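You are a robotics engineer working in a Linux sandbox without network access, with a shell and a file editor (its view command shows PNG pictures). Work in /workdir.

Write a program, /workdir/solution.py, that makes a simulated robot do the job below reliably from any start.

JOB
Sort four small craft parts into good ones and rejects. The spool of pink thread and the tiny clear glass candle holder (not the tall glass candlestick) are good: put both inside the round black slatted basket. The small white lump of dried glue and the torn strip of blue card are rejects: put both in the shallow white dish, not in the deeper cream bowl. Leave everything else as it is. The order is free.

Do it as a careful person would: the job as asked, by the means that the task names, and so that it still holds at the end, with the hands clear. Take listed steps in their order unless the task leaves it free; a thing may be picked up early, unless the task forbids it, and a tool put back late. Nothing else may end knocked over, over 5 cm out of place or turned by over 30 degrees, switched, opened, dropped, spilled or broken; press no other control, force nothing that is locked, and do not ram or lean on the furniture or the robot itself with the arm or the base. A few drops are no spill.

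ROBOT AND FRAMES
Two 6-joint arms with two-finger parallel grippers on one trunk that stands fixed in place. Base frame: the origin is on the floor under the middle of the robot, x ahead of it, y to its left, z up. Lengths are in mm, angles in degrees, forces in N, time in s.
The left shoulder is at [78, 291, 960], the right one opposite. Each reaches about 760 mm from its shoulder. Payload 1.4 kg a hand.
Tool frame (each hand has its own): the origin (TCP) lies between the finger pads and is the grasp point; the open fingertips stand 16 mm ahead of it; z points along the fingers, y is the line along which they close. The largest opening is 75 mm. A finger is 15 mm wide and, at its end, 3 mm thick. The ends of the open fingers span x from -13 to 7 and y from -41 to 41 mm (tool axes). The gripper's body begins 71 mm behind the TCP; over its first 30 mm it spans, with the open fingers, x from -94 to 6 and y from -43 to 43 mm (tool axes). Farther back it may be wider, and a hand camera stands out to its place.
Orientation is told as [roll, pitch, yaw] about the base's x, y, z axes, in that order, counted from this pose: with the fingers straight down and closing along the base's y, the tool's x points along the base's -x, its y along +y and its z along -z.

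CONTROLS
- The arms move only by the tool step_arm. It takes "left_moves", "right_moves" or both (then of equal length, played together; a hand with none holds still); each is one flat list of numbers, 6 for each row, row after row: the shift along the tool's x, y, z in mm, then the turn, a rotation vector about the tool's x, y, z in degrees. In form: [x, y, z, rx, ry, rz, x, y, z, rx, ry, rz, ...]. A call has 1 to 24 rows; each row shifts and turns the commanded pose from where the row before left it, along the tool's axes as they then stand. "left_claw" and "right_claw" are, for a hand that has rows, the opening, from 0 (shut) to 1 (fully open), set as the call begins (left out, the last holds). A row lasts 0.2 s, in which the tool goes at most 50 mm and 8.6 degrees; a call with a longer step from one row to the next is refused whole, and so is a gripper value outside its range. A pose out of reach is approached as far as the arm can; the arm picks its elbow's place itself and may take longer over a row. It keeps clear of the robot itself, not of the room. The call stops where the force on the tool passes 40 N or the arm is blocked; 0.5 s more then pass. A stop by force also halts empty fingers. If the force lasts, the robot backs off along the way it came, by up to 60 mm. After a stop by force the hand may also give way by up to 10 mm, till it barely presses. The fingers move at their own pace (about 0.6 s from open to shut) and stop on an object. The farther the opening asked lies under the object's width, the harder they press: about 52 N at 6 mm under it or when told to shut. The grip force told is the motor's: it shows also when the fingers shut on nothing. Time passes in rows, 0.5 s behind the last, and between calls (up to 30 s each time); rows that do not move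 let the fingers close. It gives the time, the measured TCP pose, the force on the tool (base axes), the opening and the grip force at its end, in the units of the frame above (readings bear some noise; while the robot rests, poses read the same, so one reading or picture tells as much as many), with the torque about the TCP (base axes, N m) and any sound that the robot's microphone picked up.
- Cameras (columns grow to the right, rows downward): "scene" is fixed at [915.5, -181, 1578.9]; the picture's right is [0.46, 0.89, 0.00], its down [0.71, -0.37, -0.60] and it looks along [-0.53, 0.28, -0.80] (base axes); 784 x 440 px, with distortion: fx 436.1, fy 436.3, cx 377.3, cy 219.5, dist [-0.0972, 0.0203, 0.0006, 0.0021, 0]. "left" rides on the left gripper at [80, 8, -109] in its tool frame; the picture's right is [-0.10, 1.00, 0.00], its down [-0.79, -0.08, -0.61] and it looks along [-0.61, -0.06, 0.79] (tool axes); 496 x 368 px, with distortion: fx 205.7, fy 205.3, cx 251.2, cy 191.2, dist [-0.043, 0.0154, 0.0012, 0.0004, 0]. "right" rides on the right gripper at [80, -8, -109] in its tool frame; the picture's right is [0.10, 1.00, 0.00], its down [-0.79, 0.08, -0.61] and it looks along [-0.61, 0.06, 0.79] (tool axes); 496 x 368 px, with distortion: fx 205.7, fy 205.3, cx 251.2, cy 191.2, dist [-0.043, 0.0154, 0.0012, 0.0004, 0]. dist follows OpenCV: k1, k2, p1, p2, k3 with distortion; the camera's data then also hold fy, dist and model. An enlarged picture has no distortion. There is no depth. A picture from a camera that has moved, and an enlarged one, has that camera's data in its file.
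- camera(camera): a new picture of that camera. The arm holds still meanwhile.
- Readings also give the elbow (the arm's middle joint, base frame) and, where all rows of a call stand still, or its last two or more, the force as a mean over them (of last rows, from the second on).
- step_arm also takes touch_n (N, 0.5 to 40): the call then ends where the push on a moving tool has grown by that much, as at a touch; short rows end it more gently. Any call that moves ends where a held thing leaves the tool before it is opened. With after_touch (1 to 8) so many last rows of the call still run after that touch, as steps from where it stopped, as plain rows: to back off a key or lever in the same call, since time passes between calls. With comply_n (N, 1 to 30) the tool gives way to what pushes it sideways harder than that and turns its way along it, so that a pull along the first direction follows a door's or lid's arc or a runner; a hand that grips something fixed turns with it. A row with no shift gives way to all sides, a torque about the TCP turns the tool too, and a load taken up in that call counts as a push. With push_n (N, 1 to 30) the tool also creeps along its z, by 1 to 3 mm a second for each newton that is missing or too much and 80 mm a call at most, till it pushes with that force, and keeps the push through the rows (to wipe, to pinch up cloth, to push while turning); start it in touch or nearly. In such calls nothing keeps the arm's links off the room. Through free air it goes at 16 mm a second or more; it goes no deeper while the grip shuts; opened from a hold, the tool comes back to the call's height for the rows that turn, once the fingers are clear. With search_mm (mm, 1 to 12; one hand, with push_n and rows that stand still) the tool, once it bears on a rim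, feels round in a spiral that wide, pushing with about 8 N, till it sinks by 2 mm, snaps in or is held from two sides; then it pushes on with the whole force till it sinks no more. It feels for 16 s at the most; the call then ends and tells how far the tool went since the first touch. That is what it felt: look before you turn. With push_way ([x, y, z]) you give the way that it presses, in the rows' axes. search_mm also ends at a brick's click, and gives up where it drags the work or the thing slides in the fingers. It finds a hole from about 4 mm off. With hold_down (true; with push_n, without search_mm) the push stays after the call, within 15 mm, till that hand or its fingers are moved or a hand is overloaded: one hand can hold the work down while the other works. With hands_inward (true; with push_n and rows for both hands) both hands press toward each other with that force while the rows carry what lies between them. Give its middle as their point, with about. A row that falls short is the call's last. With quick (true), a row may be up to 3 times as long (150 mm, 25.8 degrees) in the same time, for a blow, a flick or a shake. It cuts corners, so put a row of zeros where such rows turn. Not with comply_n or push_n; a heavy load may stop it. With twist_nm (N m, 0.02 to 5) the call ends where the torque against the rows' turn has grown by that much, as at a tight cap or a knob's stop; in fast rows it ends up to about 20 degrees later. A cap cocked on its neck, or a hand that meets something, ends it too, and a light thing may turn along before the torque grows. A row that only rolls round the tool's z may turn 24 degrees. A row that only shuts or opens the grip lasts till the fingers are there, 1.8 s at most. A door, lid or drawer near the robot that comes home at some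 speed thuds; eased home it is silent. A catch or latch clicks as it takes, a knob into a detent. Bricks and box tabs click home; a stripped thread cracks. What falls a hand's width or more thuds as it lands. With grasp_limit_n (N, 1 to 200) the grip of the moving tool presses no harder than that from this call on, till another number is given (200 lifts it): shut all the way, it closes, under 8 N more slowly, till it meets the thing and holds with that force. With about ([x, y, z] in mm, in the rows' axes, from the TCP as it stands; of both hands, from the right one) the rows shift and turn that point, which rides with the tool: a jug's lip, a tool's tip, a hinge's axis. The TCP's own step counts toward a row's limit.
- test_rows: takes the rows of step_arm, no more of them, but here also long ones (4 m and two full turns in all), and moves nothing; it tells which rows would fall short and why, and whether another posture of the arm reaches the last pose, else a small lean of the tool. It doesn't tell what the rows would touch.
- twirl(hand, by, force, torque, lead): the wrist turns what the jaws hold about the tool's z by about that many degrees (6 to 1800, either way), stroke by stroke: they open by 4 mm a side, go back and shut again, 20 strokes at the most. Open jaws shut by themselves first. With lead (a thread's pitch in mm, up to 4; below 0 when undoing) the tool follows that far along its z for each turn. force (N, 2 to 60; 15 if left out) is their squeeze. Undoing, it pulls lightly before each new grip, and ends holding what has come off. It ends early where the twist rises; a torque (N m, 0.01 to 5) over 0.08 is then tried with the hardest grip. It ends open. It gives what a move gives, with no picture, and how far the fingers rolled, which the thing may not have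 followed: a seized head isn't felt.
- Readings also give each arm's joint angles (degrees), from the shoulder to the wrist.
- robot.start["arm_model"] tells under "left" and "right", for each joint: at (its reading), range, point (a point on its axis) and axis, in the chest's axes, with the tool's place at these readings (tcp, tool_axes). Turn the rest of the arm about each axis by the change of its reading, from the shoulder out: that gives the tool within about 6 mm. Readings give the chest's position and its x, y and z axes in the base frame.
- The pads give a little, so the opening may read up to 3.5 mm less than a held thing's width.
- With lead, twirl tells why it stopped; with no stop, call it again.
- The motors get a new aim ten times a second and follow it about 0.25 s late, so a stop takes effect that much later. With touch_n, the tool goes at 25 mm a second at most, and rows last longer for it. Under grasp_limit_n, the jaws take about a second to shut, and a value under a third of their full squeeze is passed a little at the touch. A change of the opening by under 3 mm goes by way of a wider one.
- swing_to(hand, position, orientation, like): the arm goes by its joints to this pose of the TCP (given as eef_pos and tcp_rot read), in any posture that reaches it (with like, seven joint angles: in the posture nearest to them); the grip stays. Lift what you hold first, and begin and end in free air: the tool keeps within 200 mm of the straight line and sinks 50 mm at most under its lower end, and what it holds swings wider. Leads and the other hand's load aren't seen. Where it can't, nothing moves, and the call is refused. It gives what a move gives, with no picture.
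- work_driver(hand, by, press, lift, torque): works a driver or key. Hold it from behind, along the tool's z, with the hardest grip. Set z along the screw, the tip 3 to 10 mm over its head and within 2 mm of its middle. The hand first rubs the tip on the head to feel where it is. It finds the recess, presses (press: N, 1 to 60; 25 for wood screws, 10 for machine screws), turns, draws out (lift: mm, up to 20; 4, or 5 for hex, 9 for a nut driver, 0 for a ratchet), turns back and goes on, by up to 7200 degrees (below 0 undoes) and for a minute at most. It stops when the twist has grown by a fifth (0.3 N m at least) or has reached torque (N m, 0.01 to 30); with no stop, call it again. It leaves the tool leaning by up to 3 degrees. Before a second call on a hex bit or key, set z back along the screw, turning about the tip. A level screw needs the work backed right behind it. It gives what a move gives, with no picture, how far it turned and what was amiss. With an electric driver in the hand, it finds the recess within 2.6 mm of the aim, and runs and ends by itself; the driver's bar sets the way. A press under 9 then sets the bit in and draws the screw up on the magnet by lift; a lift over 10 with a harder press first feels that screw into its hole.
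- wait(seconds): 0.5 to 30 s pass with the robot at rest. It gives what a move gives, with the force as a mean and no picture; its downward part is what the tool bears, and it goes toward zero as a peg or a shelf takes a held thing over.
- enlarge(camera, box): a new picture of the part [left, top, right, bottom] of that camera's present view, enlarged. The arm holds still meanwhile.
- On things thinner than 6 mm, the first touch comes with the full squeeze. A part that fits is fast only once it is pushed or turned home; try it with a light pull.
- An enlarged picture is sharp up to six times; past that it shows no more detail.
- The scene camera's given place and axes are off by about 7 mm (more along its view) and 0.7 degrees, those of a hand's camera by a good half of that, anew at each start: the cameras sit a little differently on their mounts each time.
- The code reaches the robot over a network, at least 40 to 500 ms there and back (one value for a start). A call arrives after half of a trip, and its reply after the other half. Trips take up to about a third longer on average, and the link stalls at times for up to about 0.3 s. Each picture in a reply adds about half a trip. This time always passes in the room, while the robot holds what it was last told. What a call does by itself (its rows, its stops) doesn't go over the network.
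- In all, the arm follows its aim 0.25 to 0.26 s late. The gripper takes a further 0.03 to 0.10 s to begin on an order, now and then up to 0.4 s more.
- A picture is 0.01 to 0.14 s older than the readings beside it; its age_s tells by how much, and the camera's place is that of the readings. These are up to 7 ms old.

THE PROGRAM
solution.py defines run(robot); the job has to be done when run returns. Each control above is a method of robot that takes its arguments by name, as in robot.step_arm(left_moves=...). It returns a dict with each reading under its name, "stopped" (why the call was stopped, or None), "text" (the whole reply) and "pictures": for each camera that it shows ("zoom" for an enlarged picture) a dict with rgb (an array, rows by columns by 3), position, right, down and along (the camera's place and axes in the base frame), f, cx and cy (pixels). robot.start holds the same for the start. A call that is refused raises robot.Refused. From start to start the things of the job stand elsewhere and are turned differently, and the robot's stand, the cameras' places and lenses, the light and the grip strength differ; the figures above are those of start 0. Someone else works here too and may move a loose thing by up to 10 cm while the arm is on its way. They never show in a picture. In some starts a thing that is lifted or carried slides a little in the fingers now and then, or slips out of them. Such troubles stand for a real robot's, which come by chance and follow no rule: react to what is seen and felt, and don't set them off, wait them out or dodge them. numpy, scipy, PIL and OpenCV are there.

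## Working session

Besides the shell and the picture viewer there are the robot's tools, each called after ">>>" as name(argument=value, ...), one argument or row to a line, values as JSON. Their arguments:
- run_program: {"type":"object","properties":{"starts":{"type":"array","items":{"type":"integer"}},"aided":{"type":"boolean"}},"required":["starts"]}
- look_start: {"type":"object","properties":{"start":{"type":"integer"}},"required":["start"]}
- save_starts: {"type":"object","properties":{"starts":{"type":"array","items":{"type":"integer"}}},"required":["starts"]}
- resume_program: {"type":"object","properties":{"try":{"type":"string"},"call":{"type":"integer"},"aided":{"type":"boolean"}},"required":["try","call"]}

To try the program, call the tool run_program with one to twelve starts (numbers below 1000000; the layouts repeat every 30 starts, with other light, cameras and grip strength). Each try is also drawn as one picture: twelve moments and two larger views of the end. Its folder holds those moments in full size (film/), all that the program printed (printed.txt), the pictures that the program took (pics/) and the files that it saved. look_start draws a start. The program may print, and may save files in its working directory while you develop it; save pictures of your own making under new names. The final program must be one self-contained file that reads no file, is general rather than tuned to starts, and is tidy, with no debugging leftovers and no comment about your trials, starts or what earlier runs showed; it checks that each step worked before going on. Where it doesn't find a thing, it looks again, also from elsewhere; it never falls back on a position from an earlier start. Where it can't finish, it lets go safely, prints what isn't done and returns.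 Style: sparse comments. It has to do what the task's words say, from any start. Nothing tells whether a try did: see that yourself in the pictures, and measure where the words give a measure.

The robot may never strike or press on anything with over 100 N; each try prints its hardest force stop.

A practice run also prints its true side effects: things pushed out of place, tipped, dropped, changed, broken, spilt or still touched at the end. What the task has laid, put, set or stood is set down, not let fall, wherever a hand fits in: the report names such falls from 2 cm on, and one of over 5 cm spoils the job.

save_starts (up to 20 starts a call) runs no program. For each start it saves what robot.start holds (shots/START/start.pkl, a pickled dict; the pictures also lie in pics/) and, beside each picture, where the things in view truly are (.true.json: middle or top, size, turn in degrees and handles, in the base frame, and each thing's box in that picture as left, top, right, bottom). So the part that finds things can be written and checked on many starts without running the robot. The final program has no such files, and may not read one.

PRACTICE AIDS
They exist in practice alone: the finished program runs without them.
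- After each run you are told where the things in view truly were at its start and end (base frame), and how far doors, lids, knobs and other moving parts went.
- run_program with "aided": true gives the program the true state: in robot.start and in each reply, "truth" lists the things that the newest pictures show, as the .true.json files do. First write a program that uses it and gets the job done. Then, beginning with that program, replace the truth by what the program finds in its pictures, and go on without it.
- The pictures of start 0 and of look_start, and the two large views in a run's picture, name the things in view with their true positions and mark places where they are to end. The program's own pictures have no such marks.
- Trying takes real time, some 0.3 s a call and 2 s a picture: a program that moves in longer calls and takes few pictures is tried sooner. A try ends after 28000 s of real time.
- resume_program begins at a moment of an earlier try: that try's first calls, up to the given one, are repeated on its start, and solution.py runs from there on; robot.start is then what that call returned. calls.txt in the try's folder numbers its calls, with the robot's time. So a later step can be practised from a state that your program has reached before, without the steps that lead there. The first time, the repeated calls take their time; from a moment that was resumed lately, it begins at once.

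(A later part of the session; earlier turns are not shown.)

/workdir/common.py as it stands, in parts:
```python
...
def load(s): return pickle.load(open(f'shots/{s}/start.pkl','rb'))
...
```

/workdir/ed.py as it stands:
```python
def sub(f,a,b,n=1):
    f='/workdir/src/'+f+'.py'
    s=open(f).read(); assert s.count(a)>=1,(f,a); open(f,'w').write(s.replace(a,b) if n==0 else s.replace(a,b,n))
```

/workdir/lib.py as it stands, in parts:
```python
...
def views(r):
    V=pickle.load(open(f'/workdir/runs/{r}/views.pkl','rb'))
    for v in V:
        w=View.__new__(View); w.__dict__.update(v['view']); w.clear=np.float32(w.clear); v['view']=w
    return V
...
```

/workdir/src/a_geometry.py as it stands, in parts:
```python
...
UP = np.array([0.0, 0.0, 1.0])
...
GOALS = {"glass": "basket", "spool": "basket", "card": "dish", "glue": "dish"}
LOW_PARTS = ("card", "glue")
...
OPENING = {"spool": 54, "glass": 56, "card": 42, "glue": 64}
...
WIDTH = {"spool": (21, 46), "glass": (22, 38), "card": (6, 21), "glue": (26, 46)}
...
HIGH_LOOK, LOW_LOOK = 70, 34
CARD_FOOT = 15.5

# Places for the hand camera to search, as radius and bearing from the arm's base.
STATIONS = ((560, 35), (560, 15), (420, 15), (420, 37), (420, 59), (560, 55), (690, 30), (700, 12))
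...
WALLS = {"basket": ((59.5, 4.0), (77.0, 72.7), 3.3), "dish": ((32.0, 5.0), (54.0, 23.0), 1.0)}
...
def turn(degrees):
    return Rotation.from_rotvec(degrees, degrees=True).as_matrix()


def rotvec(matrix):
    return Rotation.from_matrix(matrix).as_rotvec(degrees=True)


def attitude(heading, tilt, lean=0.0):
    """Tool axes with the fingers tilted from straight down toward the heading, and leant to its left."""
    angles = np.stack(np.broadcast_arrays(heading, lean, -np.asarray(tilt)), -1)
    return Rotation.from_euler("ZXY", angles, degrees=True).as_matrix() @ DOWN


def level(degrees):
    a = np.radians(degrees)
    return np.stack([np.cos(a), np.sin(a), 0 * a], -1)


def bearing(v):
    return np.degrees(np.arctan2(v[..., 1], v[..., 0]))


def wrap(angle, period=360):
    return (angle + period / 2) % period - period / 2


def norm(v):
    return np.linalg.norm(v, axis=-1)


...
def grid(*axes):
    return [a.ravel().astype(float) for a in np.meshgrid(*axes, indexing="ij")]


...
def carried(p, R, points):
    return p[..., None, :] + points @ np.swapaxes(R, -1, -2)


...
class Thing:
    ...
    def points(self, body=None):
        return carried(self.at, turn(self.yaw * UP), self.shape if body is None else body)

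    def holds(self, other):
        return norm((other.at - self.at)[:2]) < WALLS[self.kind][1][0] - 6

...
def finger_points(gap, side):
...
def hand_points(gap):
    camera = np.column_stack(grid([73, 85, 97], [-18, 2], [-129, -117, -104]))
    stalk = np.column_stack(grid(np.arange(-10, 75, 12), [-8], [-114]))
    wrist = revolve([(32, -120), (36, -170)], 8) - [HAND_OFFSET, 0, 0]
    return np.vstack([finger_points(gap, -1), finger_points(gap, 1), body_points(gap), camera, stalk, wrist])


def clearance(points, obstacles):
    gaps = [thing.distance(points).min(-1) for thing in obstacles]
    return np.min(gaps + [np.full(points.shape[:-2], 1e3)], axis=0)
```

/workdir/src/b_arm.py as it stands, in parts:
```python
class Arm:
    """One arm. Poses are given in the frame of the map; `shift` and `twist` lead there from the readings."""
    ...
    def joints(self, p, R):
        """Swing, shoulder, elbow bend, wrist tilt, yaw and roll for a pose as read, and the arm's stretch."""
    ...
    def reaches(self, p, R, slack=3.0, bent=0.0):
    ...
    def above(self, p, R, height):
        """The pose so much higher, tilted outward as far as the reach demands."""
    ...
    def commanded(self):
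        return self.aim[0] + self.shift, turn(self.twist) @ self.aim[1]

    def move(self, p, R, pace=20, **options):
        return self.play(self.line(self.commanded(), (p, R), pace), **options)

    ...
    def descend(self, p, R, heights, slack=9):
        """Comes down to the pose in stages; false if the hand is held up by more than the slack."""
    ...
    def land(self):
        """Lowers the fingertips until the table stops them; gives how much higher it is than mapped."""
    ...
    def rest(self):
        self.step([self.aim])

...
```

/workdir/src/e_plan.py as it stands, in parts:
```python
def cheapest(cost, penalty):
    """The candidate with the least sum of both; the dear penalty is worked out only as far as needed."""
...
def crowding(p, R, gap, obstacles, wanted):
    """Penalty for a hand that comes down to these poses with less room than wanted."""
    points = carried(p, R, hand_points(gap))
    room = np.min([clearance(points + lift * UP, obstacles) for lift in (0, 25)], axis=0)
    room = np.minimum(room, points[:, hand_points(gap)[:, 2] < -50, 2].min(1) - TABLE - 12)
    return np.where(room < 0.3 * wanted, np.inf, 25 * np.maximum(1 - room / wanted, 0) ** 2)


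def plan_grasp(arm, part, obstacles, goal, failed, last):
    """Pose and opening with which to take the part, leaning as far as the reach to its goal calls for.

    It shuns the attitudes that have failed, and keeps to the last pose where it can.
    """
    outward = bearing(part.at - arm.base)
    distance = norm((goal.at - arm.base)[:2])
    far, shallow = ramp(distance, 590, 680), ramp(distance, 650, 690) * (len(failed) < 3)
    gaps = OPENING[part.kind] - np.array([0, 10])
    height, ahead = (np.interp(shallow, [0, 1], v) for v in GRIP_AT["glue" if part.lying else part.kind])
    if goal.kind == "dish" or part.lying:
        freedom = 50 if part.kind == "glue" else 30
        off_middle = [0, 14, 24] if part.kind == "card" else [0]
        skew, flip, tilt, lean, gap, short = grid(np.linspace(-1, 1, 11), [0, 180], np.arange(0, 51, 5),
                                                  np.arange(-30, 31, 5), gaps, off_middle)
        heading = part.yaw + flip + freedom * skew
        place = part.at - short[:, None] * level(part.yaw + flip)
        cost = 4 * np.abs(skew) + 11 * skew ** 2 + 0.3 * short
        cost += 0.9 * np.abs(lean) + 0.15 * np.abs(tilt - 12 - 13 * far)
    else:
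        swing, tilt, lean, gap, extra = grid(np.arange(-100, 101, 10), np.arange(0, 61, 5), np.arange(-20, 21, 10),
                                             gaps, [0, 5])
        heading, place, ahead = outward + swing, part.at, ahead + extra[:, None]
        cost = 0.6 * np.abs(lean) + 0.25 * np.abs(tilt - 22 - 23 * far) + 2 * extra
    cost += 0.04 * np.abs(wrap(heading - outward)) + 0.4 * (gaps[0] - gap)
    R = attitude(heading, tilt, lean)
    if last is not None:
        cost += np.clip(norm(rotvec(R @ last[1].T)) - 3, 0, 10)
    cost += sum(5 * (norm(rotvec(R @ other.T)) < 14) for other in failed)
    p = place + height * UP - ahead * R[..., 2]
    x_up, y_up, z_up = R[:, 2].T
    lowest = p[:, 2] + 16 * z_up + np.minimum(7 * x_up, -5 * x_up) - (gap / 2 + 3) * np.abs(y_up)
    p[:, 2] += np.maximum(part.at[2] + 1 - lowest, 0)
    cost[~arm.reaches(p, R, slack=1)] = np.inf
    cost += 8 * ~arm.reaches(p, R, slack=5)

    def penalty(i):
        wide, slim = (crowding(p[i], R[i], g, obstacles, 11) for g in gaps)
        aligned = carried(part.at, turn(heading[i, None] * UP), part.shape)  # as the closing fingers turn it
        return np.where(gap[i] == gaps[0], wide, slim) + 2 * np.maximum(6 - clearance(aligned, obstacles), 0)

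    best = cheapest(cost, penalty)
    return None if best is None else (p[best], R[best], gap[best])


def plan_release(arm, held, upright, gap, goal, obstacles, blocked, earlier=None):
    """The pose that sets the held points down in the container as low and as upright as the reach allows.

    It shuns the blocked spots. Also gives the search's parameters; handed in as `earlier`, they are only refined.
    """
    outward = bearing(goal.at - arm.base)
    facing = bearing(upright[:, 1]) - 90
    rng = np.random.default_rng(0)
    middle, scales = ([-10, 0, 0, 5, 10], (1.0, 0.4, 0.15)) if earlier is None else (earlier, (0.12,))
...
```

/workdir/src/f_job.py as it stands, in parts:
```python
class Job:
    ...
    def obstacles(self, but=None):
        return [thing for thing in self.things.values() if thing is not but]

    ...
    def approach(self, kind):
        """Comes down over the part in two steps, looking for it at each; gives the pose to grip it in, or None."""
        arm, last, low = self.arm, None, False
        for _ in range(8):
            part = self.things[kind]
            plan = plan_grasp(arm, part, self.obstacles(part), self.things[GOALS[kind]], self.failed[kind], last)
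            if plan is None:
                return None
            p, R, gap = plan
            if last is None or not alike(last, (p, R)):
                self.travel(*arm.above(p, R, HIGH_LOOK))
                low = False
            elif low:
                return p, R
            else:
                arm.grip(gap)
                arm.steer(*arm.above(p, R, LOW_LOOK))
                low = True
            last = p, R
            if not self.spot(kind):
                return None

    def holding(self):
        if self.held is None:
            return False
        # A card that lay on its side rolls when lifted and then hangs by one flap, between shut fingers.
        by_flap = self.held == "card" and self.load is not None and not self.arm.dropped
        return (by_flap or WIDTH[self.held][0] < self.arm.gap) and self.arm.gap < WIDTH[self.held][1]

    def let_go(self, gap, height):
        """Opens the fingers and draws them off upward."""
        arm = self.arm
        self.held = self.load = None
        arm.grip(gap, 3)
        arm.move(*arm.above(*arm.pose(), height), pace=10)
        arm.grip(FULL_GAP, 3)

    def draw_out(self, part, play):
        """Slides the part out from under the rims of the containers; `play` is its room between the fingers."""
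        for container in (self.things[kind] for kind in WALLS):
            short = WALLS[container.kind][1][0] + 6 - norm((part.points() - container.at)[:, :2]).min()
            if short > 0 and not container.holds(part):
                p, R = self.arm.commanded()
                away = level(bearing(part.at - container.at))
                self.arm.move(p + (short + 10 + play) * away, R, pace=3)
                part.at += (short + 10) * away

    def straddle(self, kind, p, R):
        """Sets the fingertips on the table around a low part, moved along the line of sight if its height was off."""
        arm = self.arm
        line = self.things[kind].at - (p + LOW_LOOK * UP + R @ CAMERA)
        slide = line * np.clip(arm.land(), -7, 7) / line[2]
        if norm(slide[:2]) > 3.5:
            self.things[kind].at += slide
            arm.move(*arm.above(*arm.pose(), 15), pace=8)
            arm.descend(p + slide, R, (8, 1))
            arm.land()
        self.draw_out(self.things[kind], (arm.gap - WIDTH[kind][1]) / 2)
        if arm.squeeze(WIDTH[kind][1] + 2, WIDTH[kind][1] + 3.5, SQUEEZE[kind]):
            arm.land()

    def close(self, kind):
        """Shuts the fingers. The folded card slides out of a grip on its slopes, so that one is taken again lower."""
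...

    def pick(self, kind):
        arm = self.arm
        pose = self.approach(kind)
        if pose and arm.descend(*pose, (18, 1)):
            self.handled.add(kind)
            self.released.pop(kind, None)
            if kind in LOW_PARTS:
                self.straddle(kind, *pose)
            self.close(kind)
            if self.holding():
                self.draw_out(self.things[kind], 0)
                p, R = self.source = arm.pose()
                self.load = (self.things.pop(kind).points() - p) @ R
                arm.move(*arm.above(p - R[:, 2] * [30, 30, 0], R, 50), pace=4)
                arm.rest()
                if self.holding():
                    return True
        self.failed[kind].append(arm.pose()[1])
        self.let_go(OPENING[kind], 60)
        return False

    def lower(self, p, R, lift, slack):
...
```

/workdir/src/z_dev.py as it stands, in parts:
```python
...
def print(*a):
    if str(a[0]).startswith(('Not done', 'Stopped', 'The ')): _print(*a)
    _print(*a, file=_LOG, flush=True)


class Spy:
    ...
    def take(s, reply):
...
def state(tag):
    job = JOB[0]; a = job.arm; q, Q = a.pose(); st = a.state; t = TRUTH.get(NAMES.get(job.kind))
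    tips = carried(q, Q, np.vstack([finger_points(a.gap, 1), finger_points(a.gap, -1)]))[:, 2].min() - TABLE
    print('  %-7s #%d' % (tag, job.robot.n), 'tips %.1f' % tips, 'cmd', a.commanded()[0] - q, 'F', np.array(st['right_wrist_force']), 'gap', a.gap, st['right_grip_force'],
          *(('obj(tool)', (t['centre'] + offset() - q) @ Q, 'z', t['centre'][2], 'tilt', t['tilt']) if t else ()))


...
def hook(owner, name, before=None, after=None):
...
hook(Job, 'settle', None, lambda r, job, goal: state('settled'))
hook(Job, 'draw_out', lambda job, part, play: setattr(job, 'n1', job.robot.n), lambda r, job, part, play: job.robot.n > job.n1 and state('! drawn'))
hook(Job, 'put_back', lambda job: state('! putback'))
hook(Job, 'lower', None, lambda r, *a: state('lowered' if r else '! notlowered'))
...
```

```bash
cd /workdir && ls runs | tail -15 && cat runs/042*/dev.txt | cut -c1-220
```

```text
037_start2022
038_start2021
039_start2021
040_start2021
041_start458
041_start461
041_start466
041_start469
041_start472
041_start474
041_start475
041_start477
041_start478
041_start479
042_start477
SURVEY ['glass', 'spool', 'card', 'glue']
  sight glue 1.21 at [403.  -6.] yaw 42 err [-1.4 -1. ] eyaw 1
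  sight card 0.92 at [585. -10.] yaw 2 err [-0.   0.1] eyaw 0
  sight card 0.92 at [584. -10.] yaw 2 err [-0.7  0.6] eyaw 0
  sight glue 1.19 at [403.  -6.] yaw 42 err [-1.4 -1. ] eyaw 1
  sight glue 1.21 at [403.  -6.] yaw 42 err [-1.4 -1. ] eyaw 1
  sight card 0.91 at [585. -10.] yaw 2 err [0.6 0.2] eyaw 0
  sight card 0.92 at [584. -10.] yaw 2 err [-0.7  0.6] eyaw 0
  sight glue 1.20 at [403.  -6.] yaw 42 err [-1.4 -1. ] eyaw 1
OVER [600.8 -39.6 750. ]
  look #11 ['basket', 'dish'] twist [-3.9  1.1  0.6] shift [-1.5  0.9 -3.2] mounts 1
PICK card 220.1 card 0.92 at [584. -10.] yaw 2 err [-0.9  0.2] eyaw 0
  plan tilt 32 yaw 11 roll -30 gap 42 r 599 skew 0
  look #13 ['basket', 'dish'] twist [-3.8  0.9  0.4] shift [ 0.4 -1.7 -9.4] mounts 1
  spot card 0.87 at [585.  -7.] yaw 2 err [-0.1  2.1] eyaw 0 (close 0.87)
  plan tilt 33 yaw 11 roll -30 gap 42 r 600 skew 0
  look #17 ['basket', 'dish'] twist [-3.5  0.6  0.2] shift [ 0.9 -2.9 -9.2] mounts 1
  spot card 0.86 at [584.  -7.] yaw 2 err [-0.8  2.7] eyaw 0 (close 0.86)
  plan tilt 33 yaw 11 roll -30 gap 42 r 600 skew 0
  landed  #22 tips 0.7 cmd [ -3.2  -1.5 -14.5] F [-8.1 -4.3  3. ] gap 41.8 0.0 obj(tool) [ 4.7 -7.8 21.3] z 754.0 tilt 117
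  ! drawn #23 tips 1.8 cmd [ -5.5 -22.7 -16.2] F [7.1 6.4 0.4] gap 41.5 0.1 obj(tool) [ 8.  -1.1 26.2] z 754.0 tilt 117
  MOVED trinket dish [590.0, 60.0, 762.0] [587.0, 49.0, 769.0] call 24
  MOVED torn card scrap [588.0, 0.0, 754.0] [588.0, -10.0, 754.0] call 24
  down    #24 tips 3.5 cmd [ -4.3 -16.9 -13.7] F [3.9 3.6 0. ] gap 23.8 1.3 obj(tool) [ 4.4  6.8 29.2] z 754.0 tilt 117
  MOVED trinket dish [587.0, 49.0, 769.0] [586.0, 51.0, 762.0] call 25
  shut    #25 tips 6.4 cmd [ -3.4  -6.2 -11.3] F [ 0.1 -0.4  1.2] gap 0.0 0.1 obj(tool) [ 1.7 10.2 28.5] z 754.0 tilt 117
  MOVED trinket dish [586.0, 51.0, 762.0] [585.0, 61.0, 762.0] call 26
  MOVED torn card scrap [590.0, -12.0, 754.0] [590.0, -6.0, 754.0] call 26
  ! failed #28 tips 42.5 cmd [ 2.5  0.4 11.4] F [-0.8  0.5 -2.6] gap 74.5 0.1 obj(tool) [ 17.6 -17.6  70.8] z 754.0 tilt 117
! not inside card none
SURVEY ['card']
  sight card 0.95 at [587. -16.] yaw -4 err [-0.   0.1] eyaw 0
  sight card 0.95 at [587. -16.] yaw -4 err [-0. -0.] eyaw 0
  sight card 0.95 at [587. -16.] yaw -4 err [0.  0.2] eyaw 0
  sight card 0.95 at [587. -16.] yaw -4 err [-0.   0.1] eyaw 0
PICK card 260.9 card 0.95 at [587. -16.] yaw -4 err [0.  0.2] eyaw 0
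  plan tilt 48 yaw 6 roll -35 gap 42 r 598 skew 6
  look #43 ['basket', 'dish'] twist [-3.8  0.8  0.5] shift [  2.   -3.2 -11.4] mounts 1
  spot card 0.93 at [585. -16.] yaw -4 err [-1.7  0.3] eyaw 0 (close 0.93)
  plan tilt 48 yaw 6 roll -36 gap 42 r 596 skew 6
  look #47 ['basket', 'dish'] twist [-3.6  0.7  0.5] shift [  3.   -3.2 -11.3] mounts 1
  spot card 0.95 at [585. -15.] yaw -2 err [-1.1  1.1] eyaw 2 (close 0.95)
  plan tilt 47 yaw 8 roll -34 gap 42 r 597 skew 6
  landed  #52 tips 0.9 cmd [  0.1  -2.6 -11.6] F [-4.  -1.1  4.8] gap 41.5 0.1 obj(tool) [ 7.6 -9.2 21.8] z 754.0 tilt 117
  ! drawn #53 tips 1.6 cmd [ -0.8 -17.5 -12.5] F [ 4.1  3.9 -0.4] gap 41.2 0.1 obj(tool) [12.4 -3.4 24.3] z 754.0 tilt 117
  NUDGE trinket dish [ 0. -1.  0.] yaw -1.0 tilt 0 call 54
  down    #54 tips 1.5 cmd [-2.8 -5.8 -7.6] F [1.  0.8 0.8] gap 23.2 0.0 obj(tool) [14.5 10.6 25.4] z 754.0 tilt 117
  shut    #55 tips 4.5 cmd [-1.5 -3.5 -4.8] F [0.9 1.3 0.1] gap 0.0 7.6 obj(tool) [12.4 14.2 25.3] z 754.0 tilt 117
  NUDGE trinket dish [0. 2. 0.] yaw 0.0 tilt 0 call 56
  ! failed #58 tips 40.4 cmd [ 4.6  1.1 12.2] F [ 3.4  0.4 -2.4] gap 74.5 0.0 obj(tool) [ 35.  -23.9  61.1] z 754.0 tilt 117
! not inside card none
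SURVEY ['card']
  sight card 0.96 at [587. -16.] yaw -4 err [-0.2 -0.2] eyaw 0
  sight card 0.95 at [587. -16.] yaw -4 err [-0.3 -0.3] eyaw 0
  sight card 0.96 at [587. -16.] yaw -4 err [-0.2 -0.1] eyaw 0
  sight card 0.96 at [587. -16.] yaw -4 err [-0.2 -0.2] eyaw 0
PICK card 309.2 card 0.96 at [587. -16.] yaw -4 err [-0.2 -0.1] eyaw 0
  plan tilt 32 yaw 16 roll -35 gap 42 r 598 skew 0
  look #73 ['basket', 'dish'] twist [-3.4  0.6  0.7] shift [ 1.6 -3.7 -9.8] mounts 1
  spot card 0.94 at [586. -15.] yaw -4 err [-0.8  0.7] eyaw 0 (close 0.94)
  plan tilt 32 yaw 16 roll -35 gap 42 r 598 skew 0
  look #77 ['basket', 'dish'] twist [-3.4  0.8  0.8] shift [ 2.1 -3.9 -9.7] mounts 1
  spot card 0.90 at [586. -15.] yaw -4 err [-0.7  0.6] eyaw 0 (close 0.90)
  plan tilt 32 yaw 16 roll -35 gap 42 r 598 skew 0
  landed  #82 tips 0.2 cmd [ -1.4  -1.6 -15.4] F [-8.  -4.2  4.4] gap 41.8 0.1 obj(tool) [ 4.1 -8.1 22. ] z 754.0 tilt 117
  ! drawn #83 tips 1.1 cmd [ -1.4 -17.7 -16.8] F [9.4 5.4 1.3] gap 41.5 0.1 obj(tool) [ 7.4 -4.6 25.3] z 754.0 tilt 117
  down    #84 tips 0.8 cmd [ -2.1  -9.1 -11.4] F [-0.7  0.3  2.1] gap 22.9 0.1 obj(tool) [ 8.8  3.5 23. ] z 754.0 tilt 117
  MOVED torn card scrap [589.0, -9.0, 754.0] [590.0, -16.0, 754.0] call 85
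  shut    #85 tips 2.4 cmd [ -2.6  -7.4 -10.7] F [-1.9  0.3  1.6] gap 14.2 2.2 obj(tool) [ 6.9 -0.6 20.1] z 754.0 tilt 119
  landed  #87 tips 0.3 cmd [ -2.3  -8.4 -15. ] F [1.3 1.2 4.2] gap 23.2 0.0 obj(tool) [ 6.5 -1.7 20. ] z 754.0 tilt 117
  down    #87 tips 0.3 cmd [ -2.3  -8.4 -15. ] F [1.3 1.2 4.2] gap 23.2 0.0 obj(tool) [ 6.5 -1.7 20. ] z 754.0 tilt 117
  shut    #88 tips 1.7 cmd [ -3.3  -7.3 -14.1] F [4.  1.1 2.3] gap 14.5 2.7 obj(tool) [ 7.5 -0.2 19.4] z 754.0 tilt 118
  landed  #91 tips -0.1 cmd [ -3.7  -7.9 -22.6] F [-4.1 -1.   5.8] gap 23.2 0.1 obj(tool) [ 7.2 -0.3 20.2] z 754.0 tilt 117
  down    #91 tips -0.1 cmd [ -3.7  -7.9 -22.6] F [-4.1 -1.   5.8] gap 23.2 0.1 obj(tool) [ 7.2 -0.3 20.2] z 754.0 tilt 117
  shut    #92 tips 2.4 cmd [ -4.6  -7.8 -22.3] F [ 0.2 -0.4  4.8] gap 12.5 5.0 obj(tool) [ 6.5 -0.4 18.8] z 755.0 tilt 121
  picked  #94 tips 43.6 cmd [ 3.8 -0.7 11.9] F [ 2.   0.7 -2.1] gap 0.6 10.8 obj(tool) [ 6.3  4.4 21.9] z 793.0 tilt 176
  fall 8 [  6.5   9.4 -33.4   0.2   0. ]
  look #96 ['basket', 'dish'] twist [-3.5  0.7  0.7] shift [  2.2  -6.9 -12.5] mounts 1
  fall 8 [  6.1  10.  -30.3   0.    0. ]
    steer #98 miss [-0.1 -0.3  2.6] z 72 cmd [-1.2 -0.4 -8.5] F [4.6 1.7 1.3] room 53.5
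    steer #99 miss [-0.6  0.3 -0.7] z 52 cmd [-0.6 -0.7 -7.8] F [-13.   -7.    1.3] room 35.1
    steer #101 miss [-0.2 -0.4  0.4] z 37 cmd [-0.4 -0.2 -8.2] F [4.4 2.5 0.7] room 24.8
  lowered #102 tips 20.9 cmd [-0.4 -0.2 -8.2] F [4.4 2.5 0.7] gap 0.6 11.7 obj(tool) [ 5.6  4.  17.5] z 774.0 tilt 174
  settled #102 tips 20.9 cmd [-0.4 -0.2 -8.2] F [4.4 2.5 0.7] gap 0.6 11.7 obj(tool) [ 5.6  4.  17.5] z 774.0 tilt 174
  MOVED torn card scrap [586.0, 78.0, 774.0] [585.0, 76.0, 770.0] call 103
  inside card card 0.59 at [580.  76.] yaw 10 err [-1.8 10.3] eyaw 5
PICK glue 397.4 glue 1.21 at [403.  -6.] yaw 42 err [-1.1 -0.9] eyaw 1
  plan tilt 19 yaw 0 roll 1 gap 64 r 451 skew 0
  look #113 ['basket', 'dish'] twist [-3.5 -0.3  1. ] shift [ 4.2 -5.4 -8.5] mounts 2
  spot glue 1.11 at [404.  -5.] yaw 42 err [-0.9  0.2] eyaw 1 (close 1.11)
  plan tilt 19 yaw 0 roll 1 gap 64 r 452 skew 0
  look #117 [] twist [-3.5 -0.3  1. ] shift [ 4.2 -5.4 -8.5] mounts 2
  spot glue 1.17 at [401.  -5.] yaw 42 err [-3.7  0.1] eyaw 1 (close 1.17)
  plan tilt 19 yaw 0 roll 1 gap 64 r 450 skew 0
  landed  #122 tips -3.5 cmd [ -2.   -1.1 -11.2] F [-2.4 -2.4  4.5] gap 63.2 0.2 obj(tool) [-2.7 -2.4  9.5] z 756.0 tilt 19
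  landed  #128 tips -3.7 cmd [ -1.4  -3.1 -12.6] F [ 0.5 -0.7  5.1] gap 63.2 0.1 obj(tool) [ 2.9 -4.3  7.3] z 756.0 tilt 19
  down    #129 tips -3.7 cmd [ -3.2  -3.9 -12.7] F [-1.7 -2.   5.8] gap 48.4 0.0 obj(tool) [ 4.7 -3.7  6.7] z 756.0 tilt 19
  shut    #130 tips -3.5 cmd [ -3.5  -4.2 -12.8] F [-3.1 -3.4  4.7] gap 36.5 11.8 obj(tool) [ 5.9 -3.1  6.4] z 756.0 tilt 18
  picked  #132 tips 40.2 cmd [0.3 0.8 6.4] F [ 2.1  1.5 -2. ] gap 36.5 11.8 obj(tool) [ 6. -2.  7.] z 799.0 tilt 19
  fall 2 [ -3.5 -12.   54.1  15.7   0. ]
  look #134 ['dish'] twist [-3.4  1.   1. ] shift [  1.2  -4.9 -10.5] mounts 2
  fall 2 [ -3.6 -13.1  54.   15.4   0. ]
    steer #136 miss [-0.4  1.4  0.4] z 70 cmd [ 1.7 -2.7 -5.4] F [-13.5  -8.5  -0.3] room 42.0
    steer #137 miss [-1.9 -2.2 -8.1] z 50 cmd [ 3.6 -0.5  2.7] F [ 6.7  3.6 -0.2] room 17.7
    steer #138 miss [-0.  -0.5 -3.3] z 50 cmd [ 3.6 -0.   6. ] F [ 0.9  0.8 -1.7] room 23.1
    steer #140 miss [ 2.8  0.6 10.4] z 39 cmd [ 0.8 -0.6 -4.4] F [-11.4  -6.9   0.3] room 25.5
    steer #141 miss [3.  0.6 5.4] z 39 cmd [-2.1 -1.3 -9.8] F [-13.1  -7.1   1.2] room 21.4
    steer #142 miss [0.1 0.6 1.4] z 27 cmd [ -2.2  -1.9 -11.2] F [-5.1 -3.5  1.1] room 10.3
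  lowered #143 tips 7.2 cmd [ -2.2  -1.9 -11.2] F [-5.1 -3.5  1.1] gap 36.5 11.6 obj(tool) [8.6 3.4 6.9] z 768.0 tilt 19
  settled #143 tips 7.2 cmd [ -2.2  -1.9 -11.2] F [-5.1 -3.5  1.1] gap 36.5 11.6 obj(tool) [8.6 3.4 6.9] z 768.0 tilt 19
  MOVED dried glue wad [584.0, 45.0, 768.0] [583.0, 44.0, 764.0] call 144
  NUDGE trinket dish [-2.  0.  0.] yaw -1.0 tilt 0 call 144
  inside glue glue 1.00 at [579.  34.] yaw 0 err [-0.8  0.6] eyaw -86
  inside spool spool 0.88 at [741. -82.] yaw 0 err [ 1.5 -0.2]
  inside glass glass 1.00 at [701. -77.] yaw 0 err [1.2 4. ]
  inside glue glue 1.00 at [579.  34.] yaw 0 err [-0.8  0.6] eyaw -86
  inside card card 0.84 at [579.  72.] yaw 6 err [-1.   7.5] eyaw 3
end cpu 34
```

```bash
cd /workdir && cat t_lean.py | head -30; cat lib.py | head -40; cat > t_near.py <<'EOF'
import pickle, sys, types, numpy as np
import importlib.util
src = ''.join(open(f'src/{n}.py').read() for n in ('a_geometry','b_arm','c_view','d_find','d_parts','e_plan','f_job'))
S = types.ModuleType('S'); exec(src, S.__dict__)
np.set_printoptions(precision=1, suppress=True, linewidth=200)
V = pickle.load(open('runs/042_start477/views.pkl','rb'))
start = pickle.load(open('shots/0/start.pkl','rb'))
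arm = S.Arm(types.SimpleNamespace(start=start), 'right')
for v in V:
    if v['tag']=='close' and v['kind']=='card':
        th = {k:S.Thing(k,a[0],a[1],a[2]) for k,a in v['things'].items()}
        print(v['call'], {k:t.at for k,t in th.items()})
        break
for xy,yaw in (((585,-7),2),((587,-16),-4),((588,0),2)):
    card = S.Thing('card', xy, yaw)
    obs = [t for k,t in th.items() if k!='card']
    r = S.plan_grasp(arm, card, obs, th['dish'], [], None)
    if r is None: print('none'); continue
    p,R,gap = r
    print(xy, 'p',p,'gap',gap,'y axis',R[:,1]*100,'z axis',R[:,2]*100)
    for g in (gap, gap-8, gap-16, 18, 10):
        print('  gap',g,'room %.1f'%S.clearance(S.carried(p,R,S.hand_points(g)),obs), 'tips', [S.carried(p,R,np.array([[0,s*g/2,16]]))[0]-[0,0,750] for s in (-1,1)])
EOF
python3 t_near.py
```

```text
from lib import *
class Rb: pass
r=sys.argv[1]
for v in views(r):
    if v['tag']=='hand' and v['kind']=='card' and not v['held']:
        p,R=v['pose']; y=R[:,1]; z=R[:,2]
        print(v['call'],'p',p,'closing axis: bearing %.0f slope %.0f'%(bearing(y),np.degrees(np.arcsin(y[2]))),'finger dir bearing %.0f tilt %.0f'%(bearing(z),np.degrees(np.arccos(-z[2]))),'gap',v['gap'],{k:(t[0][:2],round(t[1])) for k,t in v['things'].items() if k in('card','dish','basket')})
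import glob,pickle,sys,time
exec(''.join(open(f).read() for f in sorted(glob.glob('/workdir/src/*.py')) if 'z_dev' not in f))
np.set_printoptions(precision=1, suppress=True, linewidth=220, legacy='1.25')
NAMES = dict(spool='thread spool', glass='small glass candle holder', glue='dried glue wad', card='torn card scrap', dish='trinket dish', basket='round slatted basket')
def views(r):
    V=pickle.load(open(f'/workdir/runs/{r}/views.pkl','rb'))
    for v in V:
        w=View.__new__(View); w.__dict__.update(v['view']); w.clear=np.float32(w.clear); v['view']=w
    return V
import os
def allruns(*pre): return [r for r in sorted(os.listdir('/workdir/runs')) if os.path.exists(f'/workdir/runs/{r}/views.pkl') and r[:3] not in('010','014','015') and (not pre or r[:3] in pre)]
14 {'basket': array([722.9, -77. , 750. ]), 'dish': array([586.8,  50.9, 750. ]), 'glue': array([403.5,  -6.1, 750. ])}
(585, -7) p [580.5 -11.4 777. ] gap 42.0 y axis [-3.2 90.6 42.3] z axis [ 40.9  39.8 -82.1]
  gap 42.0 room 7.8 tips [array([587.7, -24. ,   4.9]), array([586.4,  14. ,  22.7])]
  gap 34.0 room 4.2 tips [array([587.6, -20.4,   6.6]), array([586.5,  10.4,  21. ])]
  gap 26.0 room 0.7 tips [array([587.5, -16.8,   8.3]), array([586.6,   6.8,  19.3])]
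  gap 18 room -2.9 tips [array([587.3, -13.2,  10. ]), array([586.8,   3.1,  17.6])]
  gap 10 room -4.3 tips [array([587.2,  -9.5,  11.7]), array([586.9,  -0.5,  15.9])]
(587, -16) p [582.  -20.6 778.1] gap 42.0 y axis [ 6.  86.4 50. ] z axis [ 45.3  42.3 -78.5]
  gap 42.0 room 5.2 tips [array([588. , -32. ,   5.1]), array([590.5,   4.3,  26.1])]
  gap 34.0 room 1.5 tips [array([588.2, -28.6,   7.1]), array([590.3,   0.8,  24.1])]
  gap 26.0 room -2.2 tips [array([588.5, -25.1,   9.1]), array([590.1,  -2.7,  22.1])]
  gap 18 room -2.4 tips [array([588.7, -21.7,  11.1]), array([589.8,  -6.1,  20.1])]
  gap 10 room 1.0 tips [array([589. , -18.2,  13.1]), array([589.6,  -9.6,  18.1])]
(588, 0) p [583.4  -2.7 774.1] gap 42.0 y axis [-3.4 96.5 25.9] z axis [ 41.4  24.9 -87.5]
  gap 42.0 room 6.8 tips [array([590.8, -19. ,   4.6]), array([589.4,  21.5,  15.5])]
  gap 34.0 room 3.6 tips [array([590.6, -15.2,   5.7]), array([589.5,  17.7,  14.5])]
  gap 26.0 room 0.3 tips [array([590.5, -11.3,   6.7]), array([589.6,  13.8,  13.4])]
  gap 18 room -2.9 tips [array([590.4,  -7.4,   7.7]), array([589.8,   9.9,  12.4])]
  gap 10 room -6.1 tips [array([590.2,  -3.6,   8.8]), array([589.9,   6.1,  11.4])]
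```

```bash
cd /workdir && python3 - <<'EOF'
from ed import sub
sub('e_plan', '''    cost += 8 * ~arm.reaches(p, R, slack=5)

    def penalty(i):
        wide, slim = (crowding(p[i], R[i], g, obstacles, 11) for g in gaps)
        aligned = carried(part.at, turn(heading[i, None] * UP), part.shape)  # as the closing fingers turn it
        return np.where(gap[i] == gaps[0], wide, slim) + 2 * np.maximum(6 - clearance(aligned, obstacles), 0)
''', '''    cost += 8 * ~arm.reaches(p, R, slack=5)
    swept = np.vstack([finger_points(g, side) for g in np.arange(WIDTH[part.kind][0], gaps[0], 9) for side in (-1, 1)])

    def penalty(i):
        wide, slim = (crowding(p[i], R[i], g, obstacles, 11) for g in gaps)
        aligned = carried(part.at, turn(heading[i, None] * UP), part.shape)  # as the closing fingers turn it
        total = np.where(gap[i] == gaps[0], wide, slim) + 2 * np.maximum(6 - clearance(aligned, obstacles), 0)
        return np.where(clearance(carried(p[i], R[i], swept), obstacles) < 2, np.inf, total)
''')
EOF
time python3 t_near.py
```

```text
14 {'basket': array([722.9, -77. , 750. ]), 'dish': array([586.8,  50.9, 750. ]), 'glue': array([403.5,  -6.1, 750. ])}
none
none
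none
real	0m3.460s
user	0m3.038s
sys	0m0.620s
```

```bash
cd /workdir && cat >> t_near.py <<'EOF'
print('--- brute force')
from_ = S.__dict__
globals().update({k:v for k,v in from_.items() if not k.startswith('__')})
for xy,yaw in (((585,-7),2),((587,-16),-4),((588,0),2)):
    part = Thing('card', xy, yaw)
    skew, flip, tilt, lean, short, side = grid(np.arange(-40,41,10), [0,180], np.arange(0,61,10), np.arange(-30,31,10), [14,20,26,30], [-8,-4,0,4,8])
    heading = part.yaw+flip+skew
    place = part.at - short[:,None]*level(part.yaw+flip) + side[:,None]*level(part.yaw+90)
    R = attitude(heading,tilt,lean)
    for gap in (26,32,42):
        p = place+5*UP-11*R[...,2]
        x_up,y_up,z_up = R[:,2].T
        lowest = p[:,2]+16*z_up+np.minimum(7*x_up,-5*x_up)-(gap/2+3)*np.abs(y_up)
        p[:,2]+=np.maximum(751-lowest,0)
        ok = arm.reaches(p,R,slack=1)
        pts = np.vstack([hand_points(gap)]+[finger_points(g,s) for g in (6,15,24) for s in (-1,1)])
        idx = np.flatnonzero(ok)
        room = np.concatenate([np.min([clearance(carried(p[j],R[j],pts)+l*UP,obs) for l in (0,12,25)],0) for j in np.array_split(idx,20)])
        for name,m in (('any',np.ones(len(idx),bool)),('lean<=10,side0',(np.abs(lean[idx])<=10)&(side[idx]==0)&(short[idx]<=26))):
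            b = idx[m][room[m].argmax()]
            print(xy,'gap',gap,name,'room %.1f'%room[m].max(),'skew',skew[b],'flip',flip[b],'tilt',tilt[b],'lean',lean[b],'short',short[b],'side',side[b])
EOF
time python3 t_near.py
```

```text
14 {'basket': array([722.9, -77. , 750. ]), 'dish': array([586.8,  50.9, 750. ]), 'glue': array([403.5,  -6.1, 750. ])}
none
none
none
--- brute force
(585, -7) gap 26 any room 8.8 skew 40.0 flip 0.0 tilt 60.0 lean 30.0 short 30.0 side -8.0
(585, -7) gap 26 lean<=10,side0 room -1.0 skew 40.0 flip 0.0 tilt 60.0 lean 10.0 short 26.0 side 0.0
(585, -7) gap 32 any room 9.4 skew 40.0 flip 0.0 tilt 60.0 lean 30.0 short 30.0 side -8.0
(585, -7) gap 32 lean<=10,side0 room -1.4 skew 40.0 flip 0.0 tilt 60.0 lean 10.0 short 26.0 side 0.0
(585, -7) gap 42 any room 10.4 skew 40.0 flip 0.0 tilt 60.0 lean 30.0 short 30.0 side -8.0
(585, -7) gap 42 lean<=10,side0 room -1.8 skew 40.0 flip 0.0 tilt 60.0 lean 10.0 short 26.0 side 0.0
(587, -16) gap 26 any room 12.0 skew 40.0 flip 0.0 tilt 60.0 lean 30.0 short 30.0 side -8.0
(587, -16) gap 26 lean<=10,side0 room 1.7 skew 40.0 flip 0.0 tilt 60.0 lean 10.0 short 26.0 side 0.0
(587, -16) gap 32 any room 12.1 skew 40.0 flip 0.0 tilt 60.0 lean 30.0 short 30.0 side -8.0
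(587, -16) gap 32 lean<=10,side0 room 0.6 skew 40.0 flip 0.0 tilt 60.0 lean 10.0 short 26.0 side 0.0
(587, -16) gap 42 any room 13.5 skew 40.0 flip 0.0 tilt 60.0 lean 30.0 short 30.0 side -8.0
(587, -16) gap 42 lean<=10,side0 room -0.9 skew 40.0 flip 0.0 tilt 60.0 lean 10.0 short 26.0 side 0.0
(588, 0) gap 26 any room 1.9 skew 40.0 flip 0.0 tilt 60.0 lean 30.0 short 30.0 side -8.0
(588, 0) gap 26 lean<=10,side0 room -4.9 skew 40.0 flip 0.0 tilt 60.0 lean 10.0 short 26.0 side 0.0
(588, 0) gap 32 any room 2.6 skew 40.0 flip 0.0 tilt 60.0 lean 30.0 short 30.0 side -8.0
(588, 0) gap 32 lean<=10,side0 room -4.7 skew 40.0 flip 0.0 tilt 60.0 lean 10.0 short 26.0 side 0.0
(588, 0) gap 42 any room 3.8 skew 40.0 flip 0.0 tilt 60.0 lean 30.0 short 30.0 side -8.0
(588, 0) gap 42 lean<=10,side0 room -4.0 skew 40.0 flip 0.0 tilt 60.0 lean 10.0 short 26.0 side 0.0
real	0m17.376s
user	0m13.597s
sys	0m3.960s
```

```bash
cd /workdir && cat x_slip.py; cat t_plan.py | head -40; cat build.py; python3 - <<'EOF'
from ed import sub
sub('e_plan', '''def plan_grasp(arm, part, obstacles, goal, failed, last):
    """Pose and opening with which to take the part, leaning as far as the reach to its goal calls for.

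    It shuns the attitudes that have failed, and keeps to the last pose where it can.
    """
''', '''def bias(R, failed, last):
    """Cost that shuns the attitudes that have failed, and keeps to the last pose where it can."""
    change = 0 if last is None else np.clip(norm(rotvec(R @ last[1].T)) - 3, 0, 10)
    return change + sum(5 * (norm(rotvec(R @ other.T)) < 14) for other in failed)


def plan_grasp(arm, part, obstacles, goal, failed, last):
    """Pose and opening with which to take the part, leaning as far as the reach to its goal calls for."""
''')
sub('e_plan', '''    cost += 0.04 * np.abs(wrap(heading - outward)) + 0.4 * (gaps[0] - gap)
    R = attitude(heading, tilt, lean)
    if last is not None:
        cost += np.clip(norm(rotvec(R @ last[1].T)) - 3, 0, 10)
    cost += sum(5 * (norm(rotvec(R @ other.T)) < 14) for other in failed)
''', '''    R = attitude(heading, tilt, lean)
    cost += 0.04 * np.abs(wrap(heading - outward)) + 0.4 * (gaps[0] - gap) + bias(R, failed, last)
''')
sub('e_plan', '''        off_middle = [0, 14, 24] if part.kind == "card" else [0]
        skew, flip, tilt, lean, gap, short = grid(np.linspace(-1, 1, 11), [0, 180], np.arange(0, 51, 5),
                                                  np.arange(-30, 31, 5), gaps, off_middle)
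        heading = part.yaw + flip + freedom * skew
        place = part.at - short[:, None] * level(part.yaw + flip)
        cost = 4 * np.abs(skew) + 11 * skew ** 2 + 0.3 * short
        cost += 0.9 * np.abs(lean) + 0.15 * np.abs(tilt - 12 - 13 * far)
''', '''        skew, flip, tilt, lean, gap = grid(np.linspace(-1, 1, 11), [0, 180], np.arange(0, 51, 5),
                                           np.arange(-30, 31, 5), gaps)
        heading = part.yaw + flip + freedom * skew
        cost = 4 * np.abs(skew) + 11 * skew ** 2 + 0.9 * np.abs(lean) + 0.15 * np.abs(tilt - 12 - 13 * far)
''')
sub('e_plan', '''        heading, place, ahead = outward + swing, part.at, ahead + extra[:, None]
''', '''        heading, ahead = outward + swing, ahead + extra[:, None]
''')
sub('e_plan', '''    p = place + height * UP''', '''    p = part.at + height * UP''')
sub('e_plan', '''def plan_release(arm,''', '''def plan_shove(arm, part, obstacles, failed, last):
    """Pose and opening from which the shut fingers can slide a hemmed-in part into the open."""
    ways = part.yaw + np.arange(0, 360, 180 if part.kind == "card" else 20)
    way, side, tilt, lean = grid(ways, [-120, -90, -60, 60, 90, 120], np.arange(0, 51, 5), np.arange(-20, 21, 10))
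    R, along = attitude(way + side, tilt, lean), level(way)
    p = part.at - (part.shape[:, 0].max() + 15) * along + 5 * UP - 16 * R[..., 2]
    moved = part.points() + (SHOVE - 25) * along[:, None]
    cost = 0.1 * tilt + 0.2 * np.abs(lean) + 0.2 * np.abs(np.abs(side) - 90) + bias(R, failed, last)
    cost += 1.5 * np.maximum(30 - clearance(moved, obstacles), 0)
    cost[~(arm.reaches(p, R) & arm.reaches(p + SHOVE * along, R))] = np.inf

    def penalty(i):
        return np.max([crowding(p[i] + s * along[i], R[i], 0, obstacles, 11) for s in np.linspace(0, SHOVE, 7)], axis=0)

    best = cheapest(cost, penalty)
    return None if best is None else (p[best], R[best], 0)


def plan_release(arm,''')
sub('a_geometry', '''CARD_FOOT = 15.5
''', '''CARD_FOOT = 15.5
SHOVE = 80
''')
sub('f_job', '''        """Comes down over the part in two steps, looking for it at each; gives the pose to grip it in, or None."""
        arm, last, low = self.arm, None, False
        for _ in range(8):
            part = self.things[kind]
            plan = plan_grasp(arm, part, self.obstacles(part), self.things[GOALS[kind]], self.failed[kind], last)
            if plan is None:
''', '''        """Comes down over the part in two steps, looking for it at each; gives the plan to work on it, or None."""
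        arm, failed, last, low = self.arm, self.failed[kind], None, False
        for _ in range(8):
            part, goal = self.things[kind], self.things[GOALS[kind]]
            others = self.obstacles(part)
            plan = plan_grasp(arm, part, others, goal, failed, last) or plan_shove(arm, part, others, failed, last)
            if plan is None:
''')
sub('f_job', '''            elif low:
                return p, R
''', '''            elif low:
                return plan
''')
sub('f_job', '''    def draw_out(self, part, play):
        """Slides the part out from under the rims of the containers; `play` is its room between the fingers."""
        for container in (self.things[kind] for kind in WALLS):
            short = WALLS[container.kind][1][0] + 6 - norm((part.points() - container.at)[:, :2]).min()
            if short > 0 and not container.holds(part):
                p, R = self.arm.commanded()
                away = level(bearing(part.at - container.at))
                self.arm.move(p + (short + 10 + play) * away, R, pace=3)
                part.at += (short + 10) * away
''', '''    def shove(self, kind, p, R):
        """Slides the part ahead of the shut fingers, with their tips on the table."""
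        stroke = SHOVE * level(bearing(self.things[kind].at - p - 16 * R[:, 2]))
        self.arm.land()
        p, R = self.arm.commanded()
        self.arm.move(p + stroke, R, pace=4)
''')
sub('f_job', '''        self.draw_out(self.things[kind], (arm.gap - WIDTH[kind][1]) / 2)
''', '')
sub('f_job', '''    def pick(self, kind):
        arm = self.arm
        pose = self.approach(kind)
        if pose and arm.descend(*pose, (18, 1)):
            self.handled.add(kind)
            self.released.pop(kind, None)
            if kind in LOW_PARTS:
                self.straddle(kind, *pose)
            self.close(kind)
            if self.holding():
                self.draw_out(self.things[kind], 0)
                p, R = self.source = arm.pose()
                self.load = (self.things.pop(kind).points() - p) @ R
                arm.move(*arm.above(p - R[:, 2] * [30, 30, 0], R, 50), pace=4)
                arm.rest()
                if self.holding():
                    return True
        self.failed[kind].append(arm.pose()[1])
        self.let_go(OPENING[kind], 60)
        return False
''', '''    def take(self, kind, p, R):
        """Grips the part and lifts it; true if it is then held."""
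        arm = self.arm
        if kind in LOW_PARTS:
            self.straddle(kind, p, R)
        self.close(kind)
        if self.holding():
            p, R = self.source = arm.pose()
            self.load = (self.things.pop(kind).points() - p) @ R
            arm.move(*arm.above(p - R[:, 2] * [30, 30, 0], R, 50), pace=4)
            arm.rest()
        return self.holding()

    def pick(self, kind):
        arm = self.arm
        p, R, gap = self.approach(kind) or (None, None, arm.gap)
        if p is not None and arm.descend(p, R, (18, 1)):
            self.handled.add(kind)
            self.released.pop(kind, None)
            if not gap:
                self.shove(kind, p, R)
            elif self.take(kind, p, R):
                return True
        self.failed[kind].append(arm.pose()[1])
        self.let_go(gap, 60)
        return False
''')
sub('z_dev', '''hook(Job, 'draw_out', lambda job, part, play: setattr(job, 'n1', job.robot.n), lambda r, job, part, play: job.robot.n > job.n1 and state('! drawn'))
''', '''hook(Job, 'shove', None, lambda r, job, *a: state('! shoved'))
hook(G, 'plan_shove', None, lambda r, arm, part, *a: print('! shove plan', r and (r[0] + 16 * r[1][:, 2] - part.at, arm.joints(*r[:2])[0][3:])))
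''')
EOF
cat > t_near.py <<'EOF'
from lib import *
import types
start = pickle.load(open('shots/0/start.pkl','rb'))
arm = Arm(types.SimpleNamespace(start=start), 'right')
th = {'basket': Thing('basket',(722.9,-77)), 'dish': Thing('dish',(586.8,50.9)), 'glue': Thing('glue',(403.5,-6.1))}
for xy,yaw in (((585,-7),2),((587,-16),-4),((588,0),2),((588,-22),2),((588,-26),2),((588,-30),2),((588,-35),2)):
    card = Thing('card', xy, yaw); obs=list(th.values()); t=time.time()
    r = plan_grasp(arm, card, obs, th['dish'], [], None) or plan_shove(arm, card, obs, [], None)
    if r is None: print('none'); continue
    p,R,gap = r
    print(xy,'gap',gap,'tip',p+16*R[:,2]-card.at,'y',R[:,1]*100,'z',R[:,2]*100,'room %.1f'%clearance(carried(p,R,hand_points(gap)),obs),'%.1fs'%(time.time()-t))
EOF
python3 t_near.py
```

```text
def run(robot):
    arm = Arm(robot, "right")
    np.set_printoptions(precision=1, suppress=True)
    def tell(tag):
        r = robot.camera(camera="right")
        t = [t for t in r.get("truth", []) if "candle holder" in t["name"]]
        p, R = arm.pose()
        print(tag, "z", round(p[2], 1), "gap", arm.gap, arm.state["right_grip_force"], (np.array(t[0]["centre"]) - p) @ R if t else None, t[0]["centre"][2] if t else "", t[0]["tilt"] if t else "", arm.state["stopped"])
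    tell("start")
    p, R = arm.pose()
    for h in (10, 20, 30, 40, 50, 60, 80):
        arm.move(*arm.above(p - R[:, 2] * [30, 30, 0] * min(h / 50, 1), R, h), pace=4)
        tell(h)
import time,sys,glob
src=''.join(open(f).read() for f in ['src/a_geometry.py','src/b_arm.py','src/e_plan.py'])
kinds=sys.argv[1].split(',')
for a in sys.argv[2:]:
    o,n=a.split('=>'); assert o in src,o; src=src.replace(o,n)
exec(src)
from common import load,truth
from dev import SP,GL,WD,CD,DI,BK
from multiprocessing import Pool
class Rb: pass
def one(s):
    T={}
    for c in('scene','left','right'): T.update(truth(s,c))
    rb=Rb();rb.start=load(s);arm=Arm(rb,'right')
    th={k:Thing(k,T[n]['centre'],T[n]['yaw']+110*(k=='glue') if k in('card','glue') else 0) for k,n in dict(spool=SP,glass=GL,glue=WD,card=CD,dish=DI,basket=BK).items()}
    d=norm((th[GOALS[kinds[0]]].at-arm.base)[:2]); out='%2d d%d '%(s,d);t=time.time(); F=[]
    for k in kinds:
        part=th.pop(k);goal=th[GOALS[k]]
        g=plan_grasp(arm,part,list(th.values()),goal,[],None)
        if g is None: out+=k+' NOGRASP | ';continue
        p,R,gap=g;held=(part.points()-p)@R; gp={'spool':37,'glass':40,'card':27,'glue':45}[k]
        r=plan_release(arm,held,R,gp,goal,list(th.values()),[])
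        if r is None: out+=k+' NOPLACE | ';continue
        P=carried(r[0],r[1],held); c=P.mean(0)
        room=clearance(np.vstack([P,carried(r[0],r[1],np.vstack([finger_points(gp,1),finger_points(gp,-1)]))]),[th[kinds[0]]] if k!=kinds[0] else [])
        th[k]=Thing(k,c,part.yaw+rotvec(r[1]@R.T)[2],floor=4)
        f=c[2]-goal.surface(goal.at)-(held@R[2]).mean()+(held@R[2]).min(); F.append(f)
        out+='%s f%2.0f %s wall %.0f | '%(k[:3],f,r[2].round().astype(int),clearance(carried(r[0],r[1],hand_points(gp)),[goal]))
    return d,out+' room %.0f'%room,F,room
R=sorted(Pool(2).map(one,range(30)))
for r in R: print(r[1])
print('falls',np.mean([r[2] for r in R],0).round(1),np.max([r[2] for r in R],0).round(1),'n>20',(np.array([r[2] for r in R])>20).sum(0),'room',np.sort([r[3] for r in R]).round().astype(int))
import sys,glob
files=sorted(glob.glob('/workdir/src/*.py'))
if 'final' in sys.argv: files=[f for f in files if 'z_dev' not in f]
s=''.join(open(f).read() for f in files)
s+=''.join(open(f).read() for f in sys.argv[1:] if f.endswith('.py'))
open('/workdir/solution.py','w').write(s);compile(s,'s','exec');print(len(s.splitlines()),'lines')
none
(587, -16) gap 0 tip [49.4 -3.5  5. ] y [-81.6  55.1 -17.4] z [ 49.7  51.8 -69.6] room 9.3 0.5s
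none
(588, -22) gap 0 tip [49.5  1.7  5. ] y [-83.   44.1 -34.2] z [ 54.6  51.1 -66.4] room 9.7 0.5s
(588, -26) gap 32.0 tip [ 2.4  2.9 14.4] y [-29.6  81.4  50. ] z [ 47.3  58.  -66.3] room 3.8 0.4s
(588, -30) gap 32.0 tip [2.5 0.1 4.5] y [-3.5 99.9  0. ] z [ 50.    1.7 -86.6] room 5.2 0.1s
(588, -35) gap 32.0 tip [2.5 0.1 4.5] y [-3.5 99.9  0. ] z [ 50.    1.7 -86.6] room 9.7 0.1s
```

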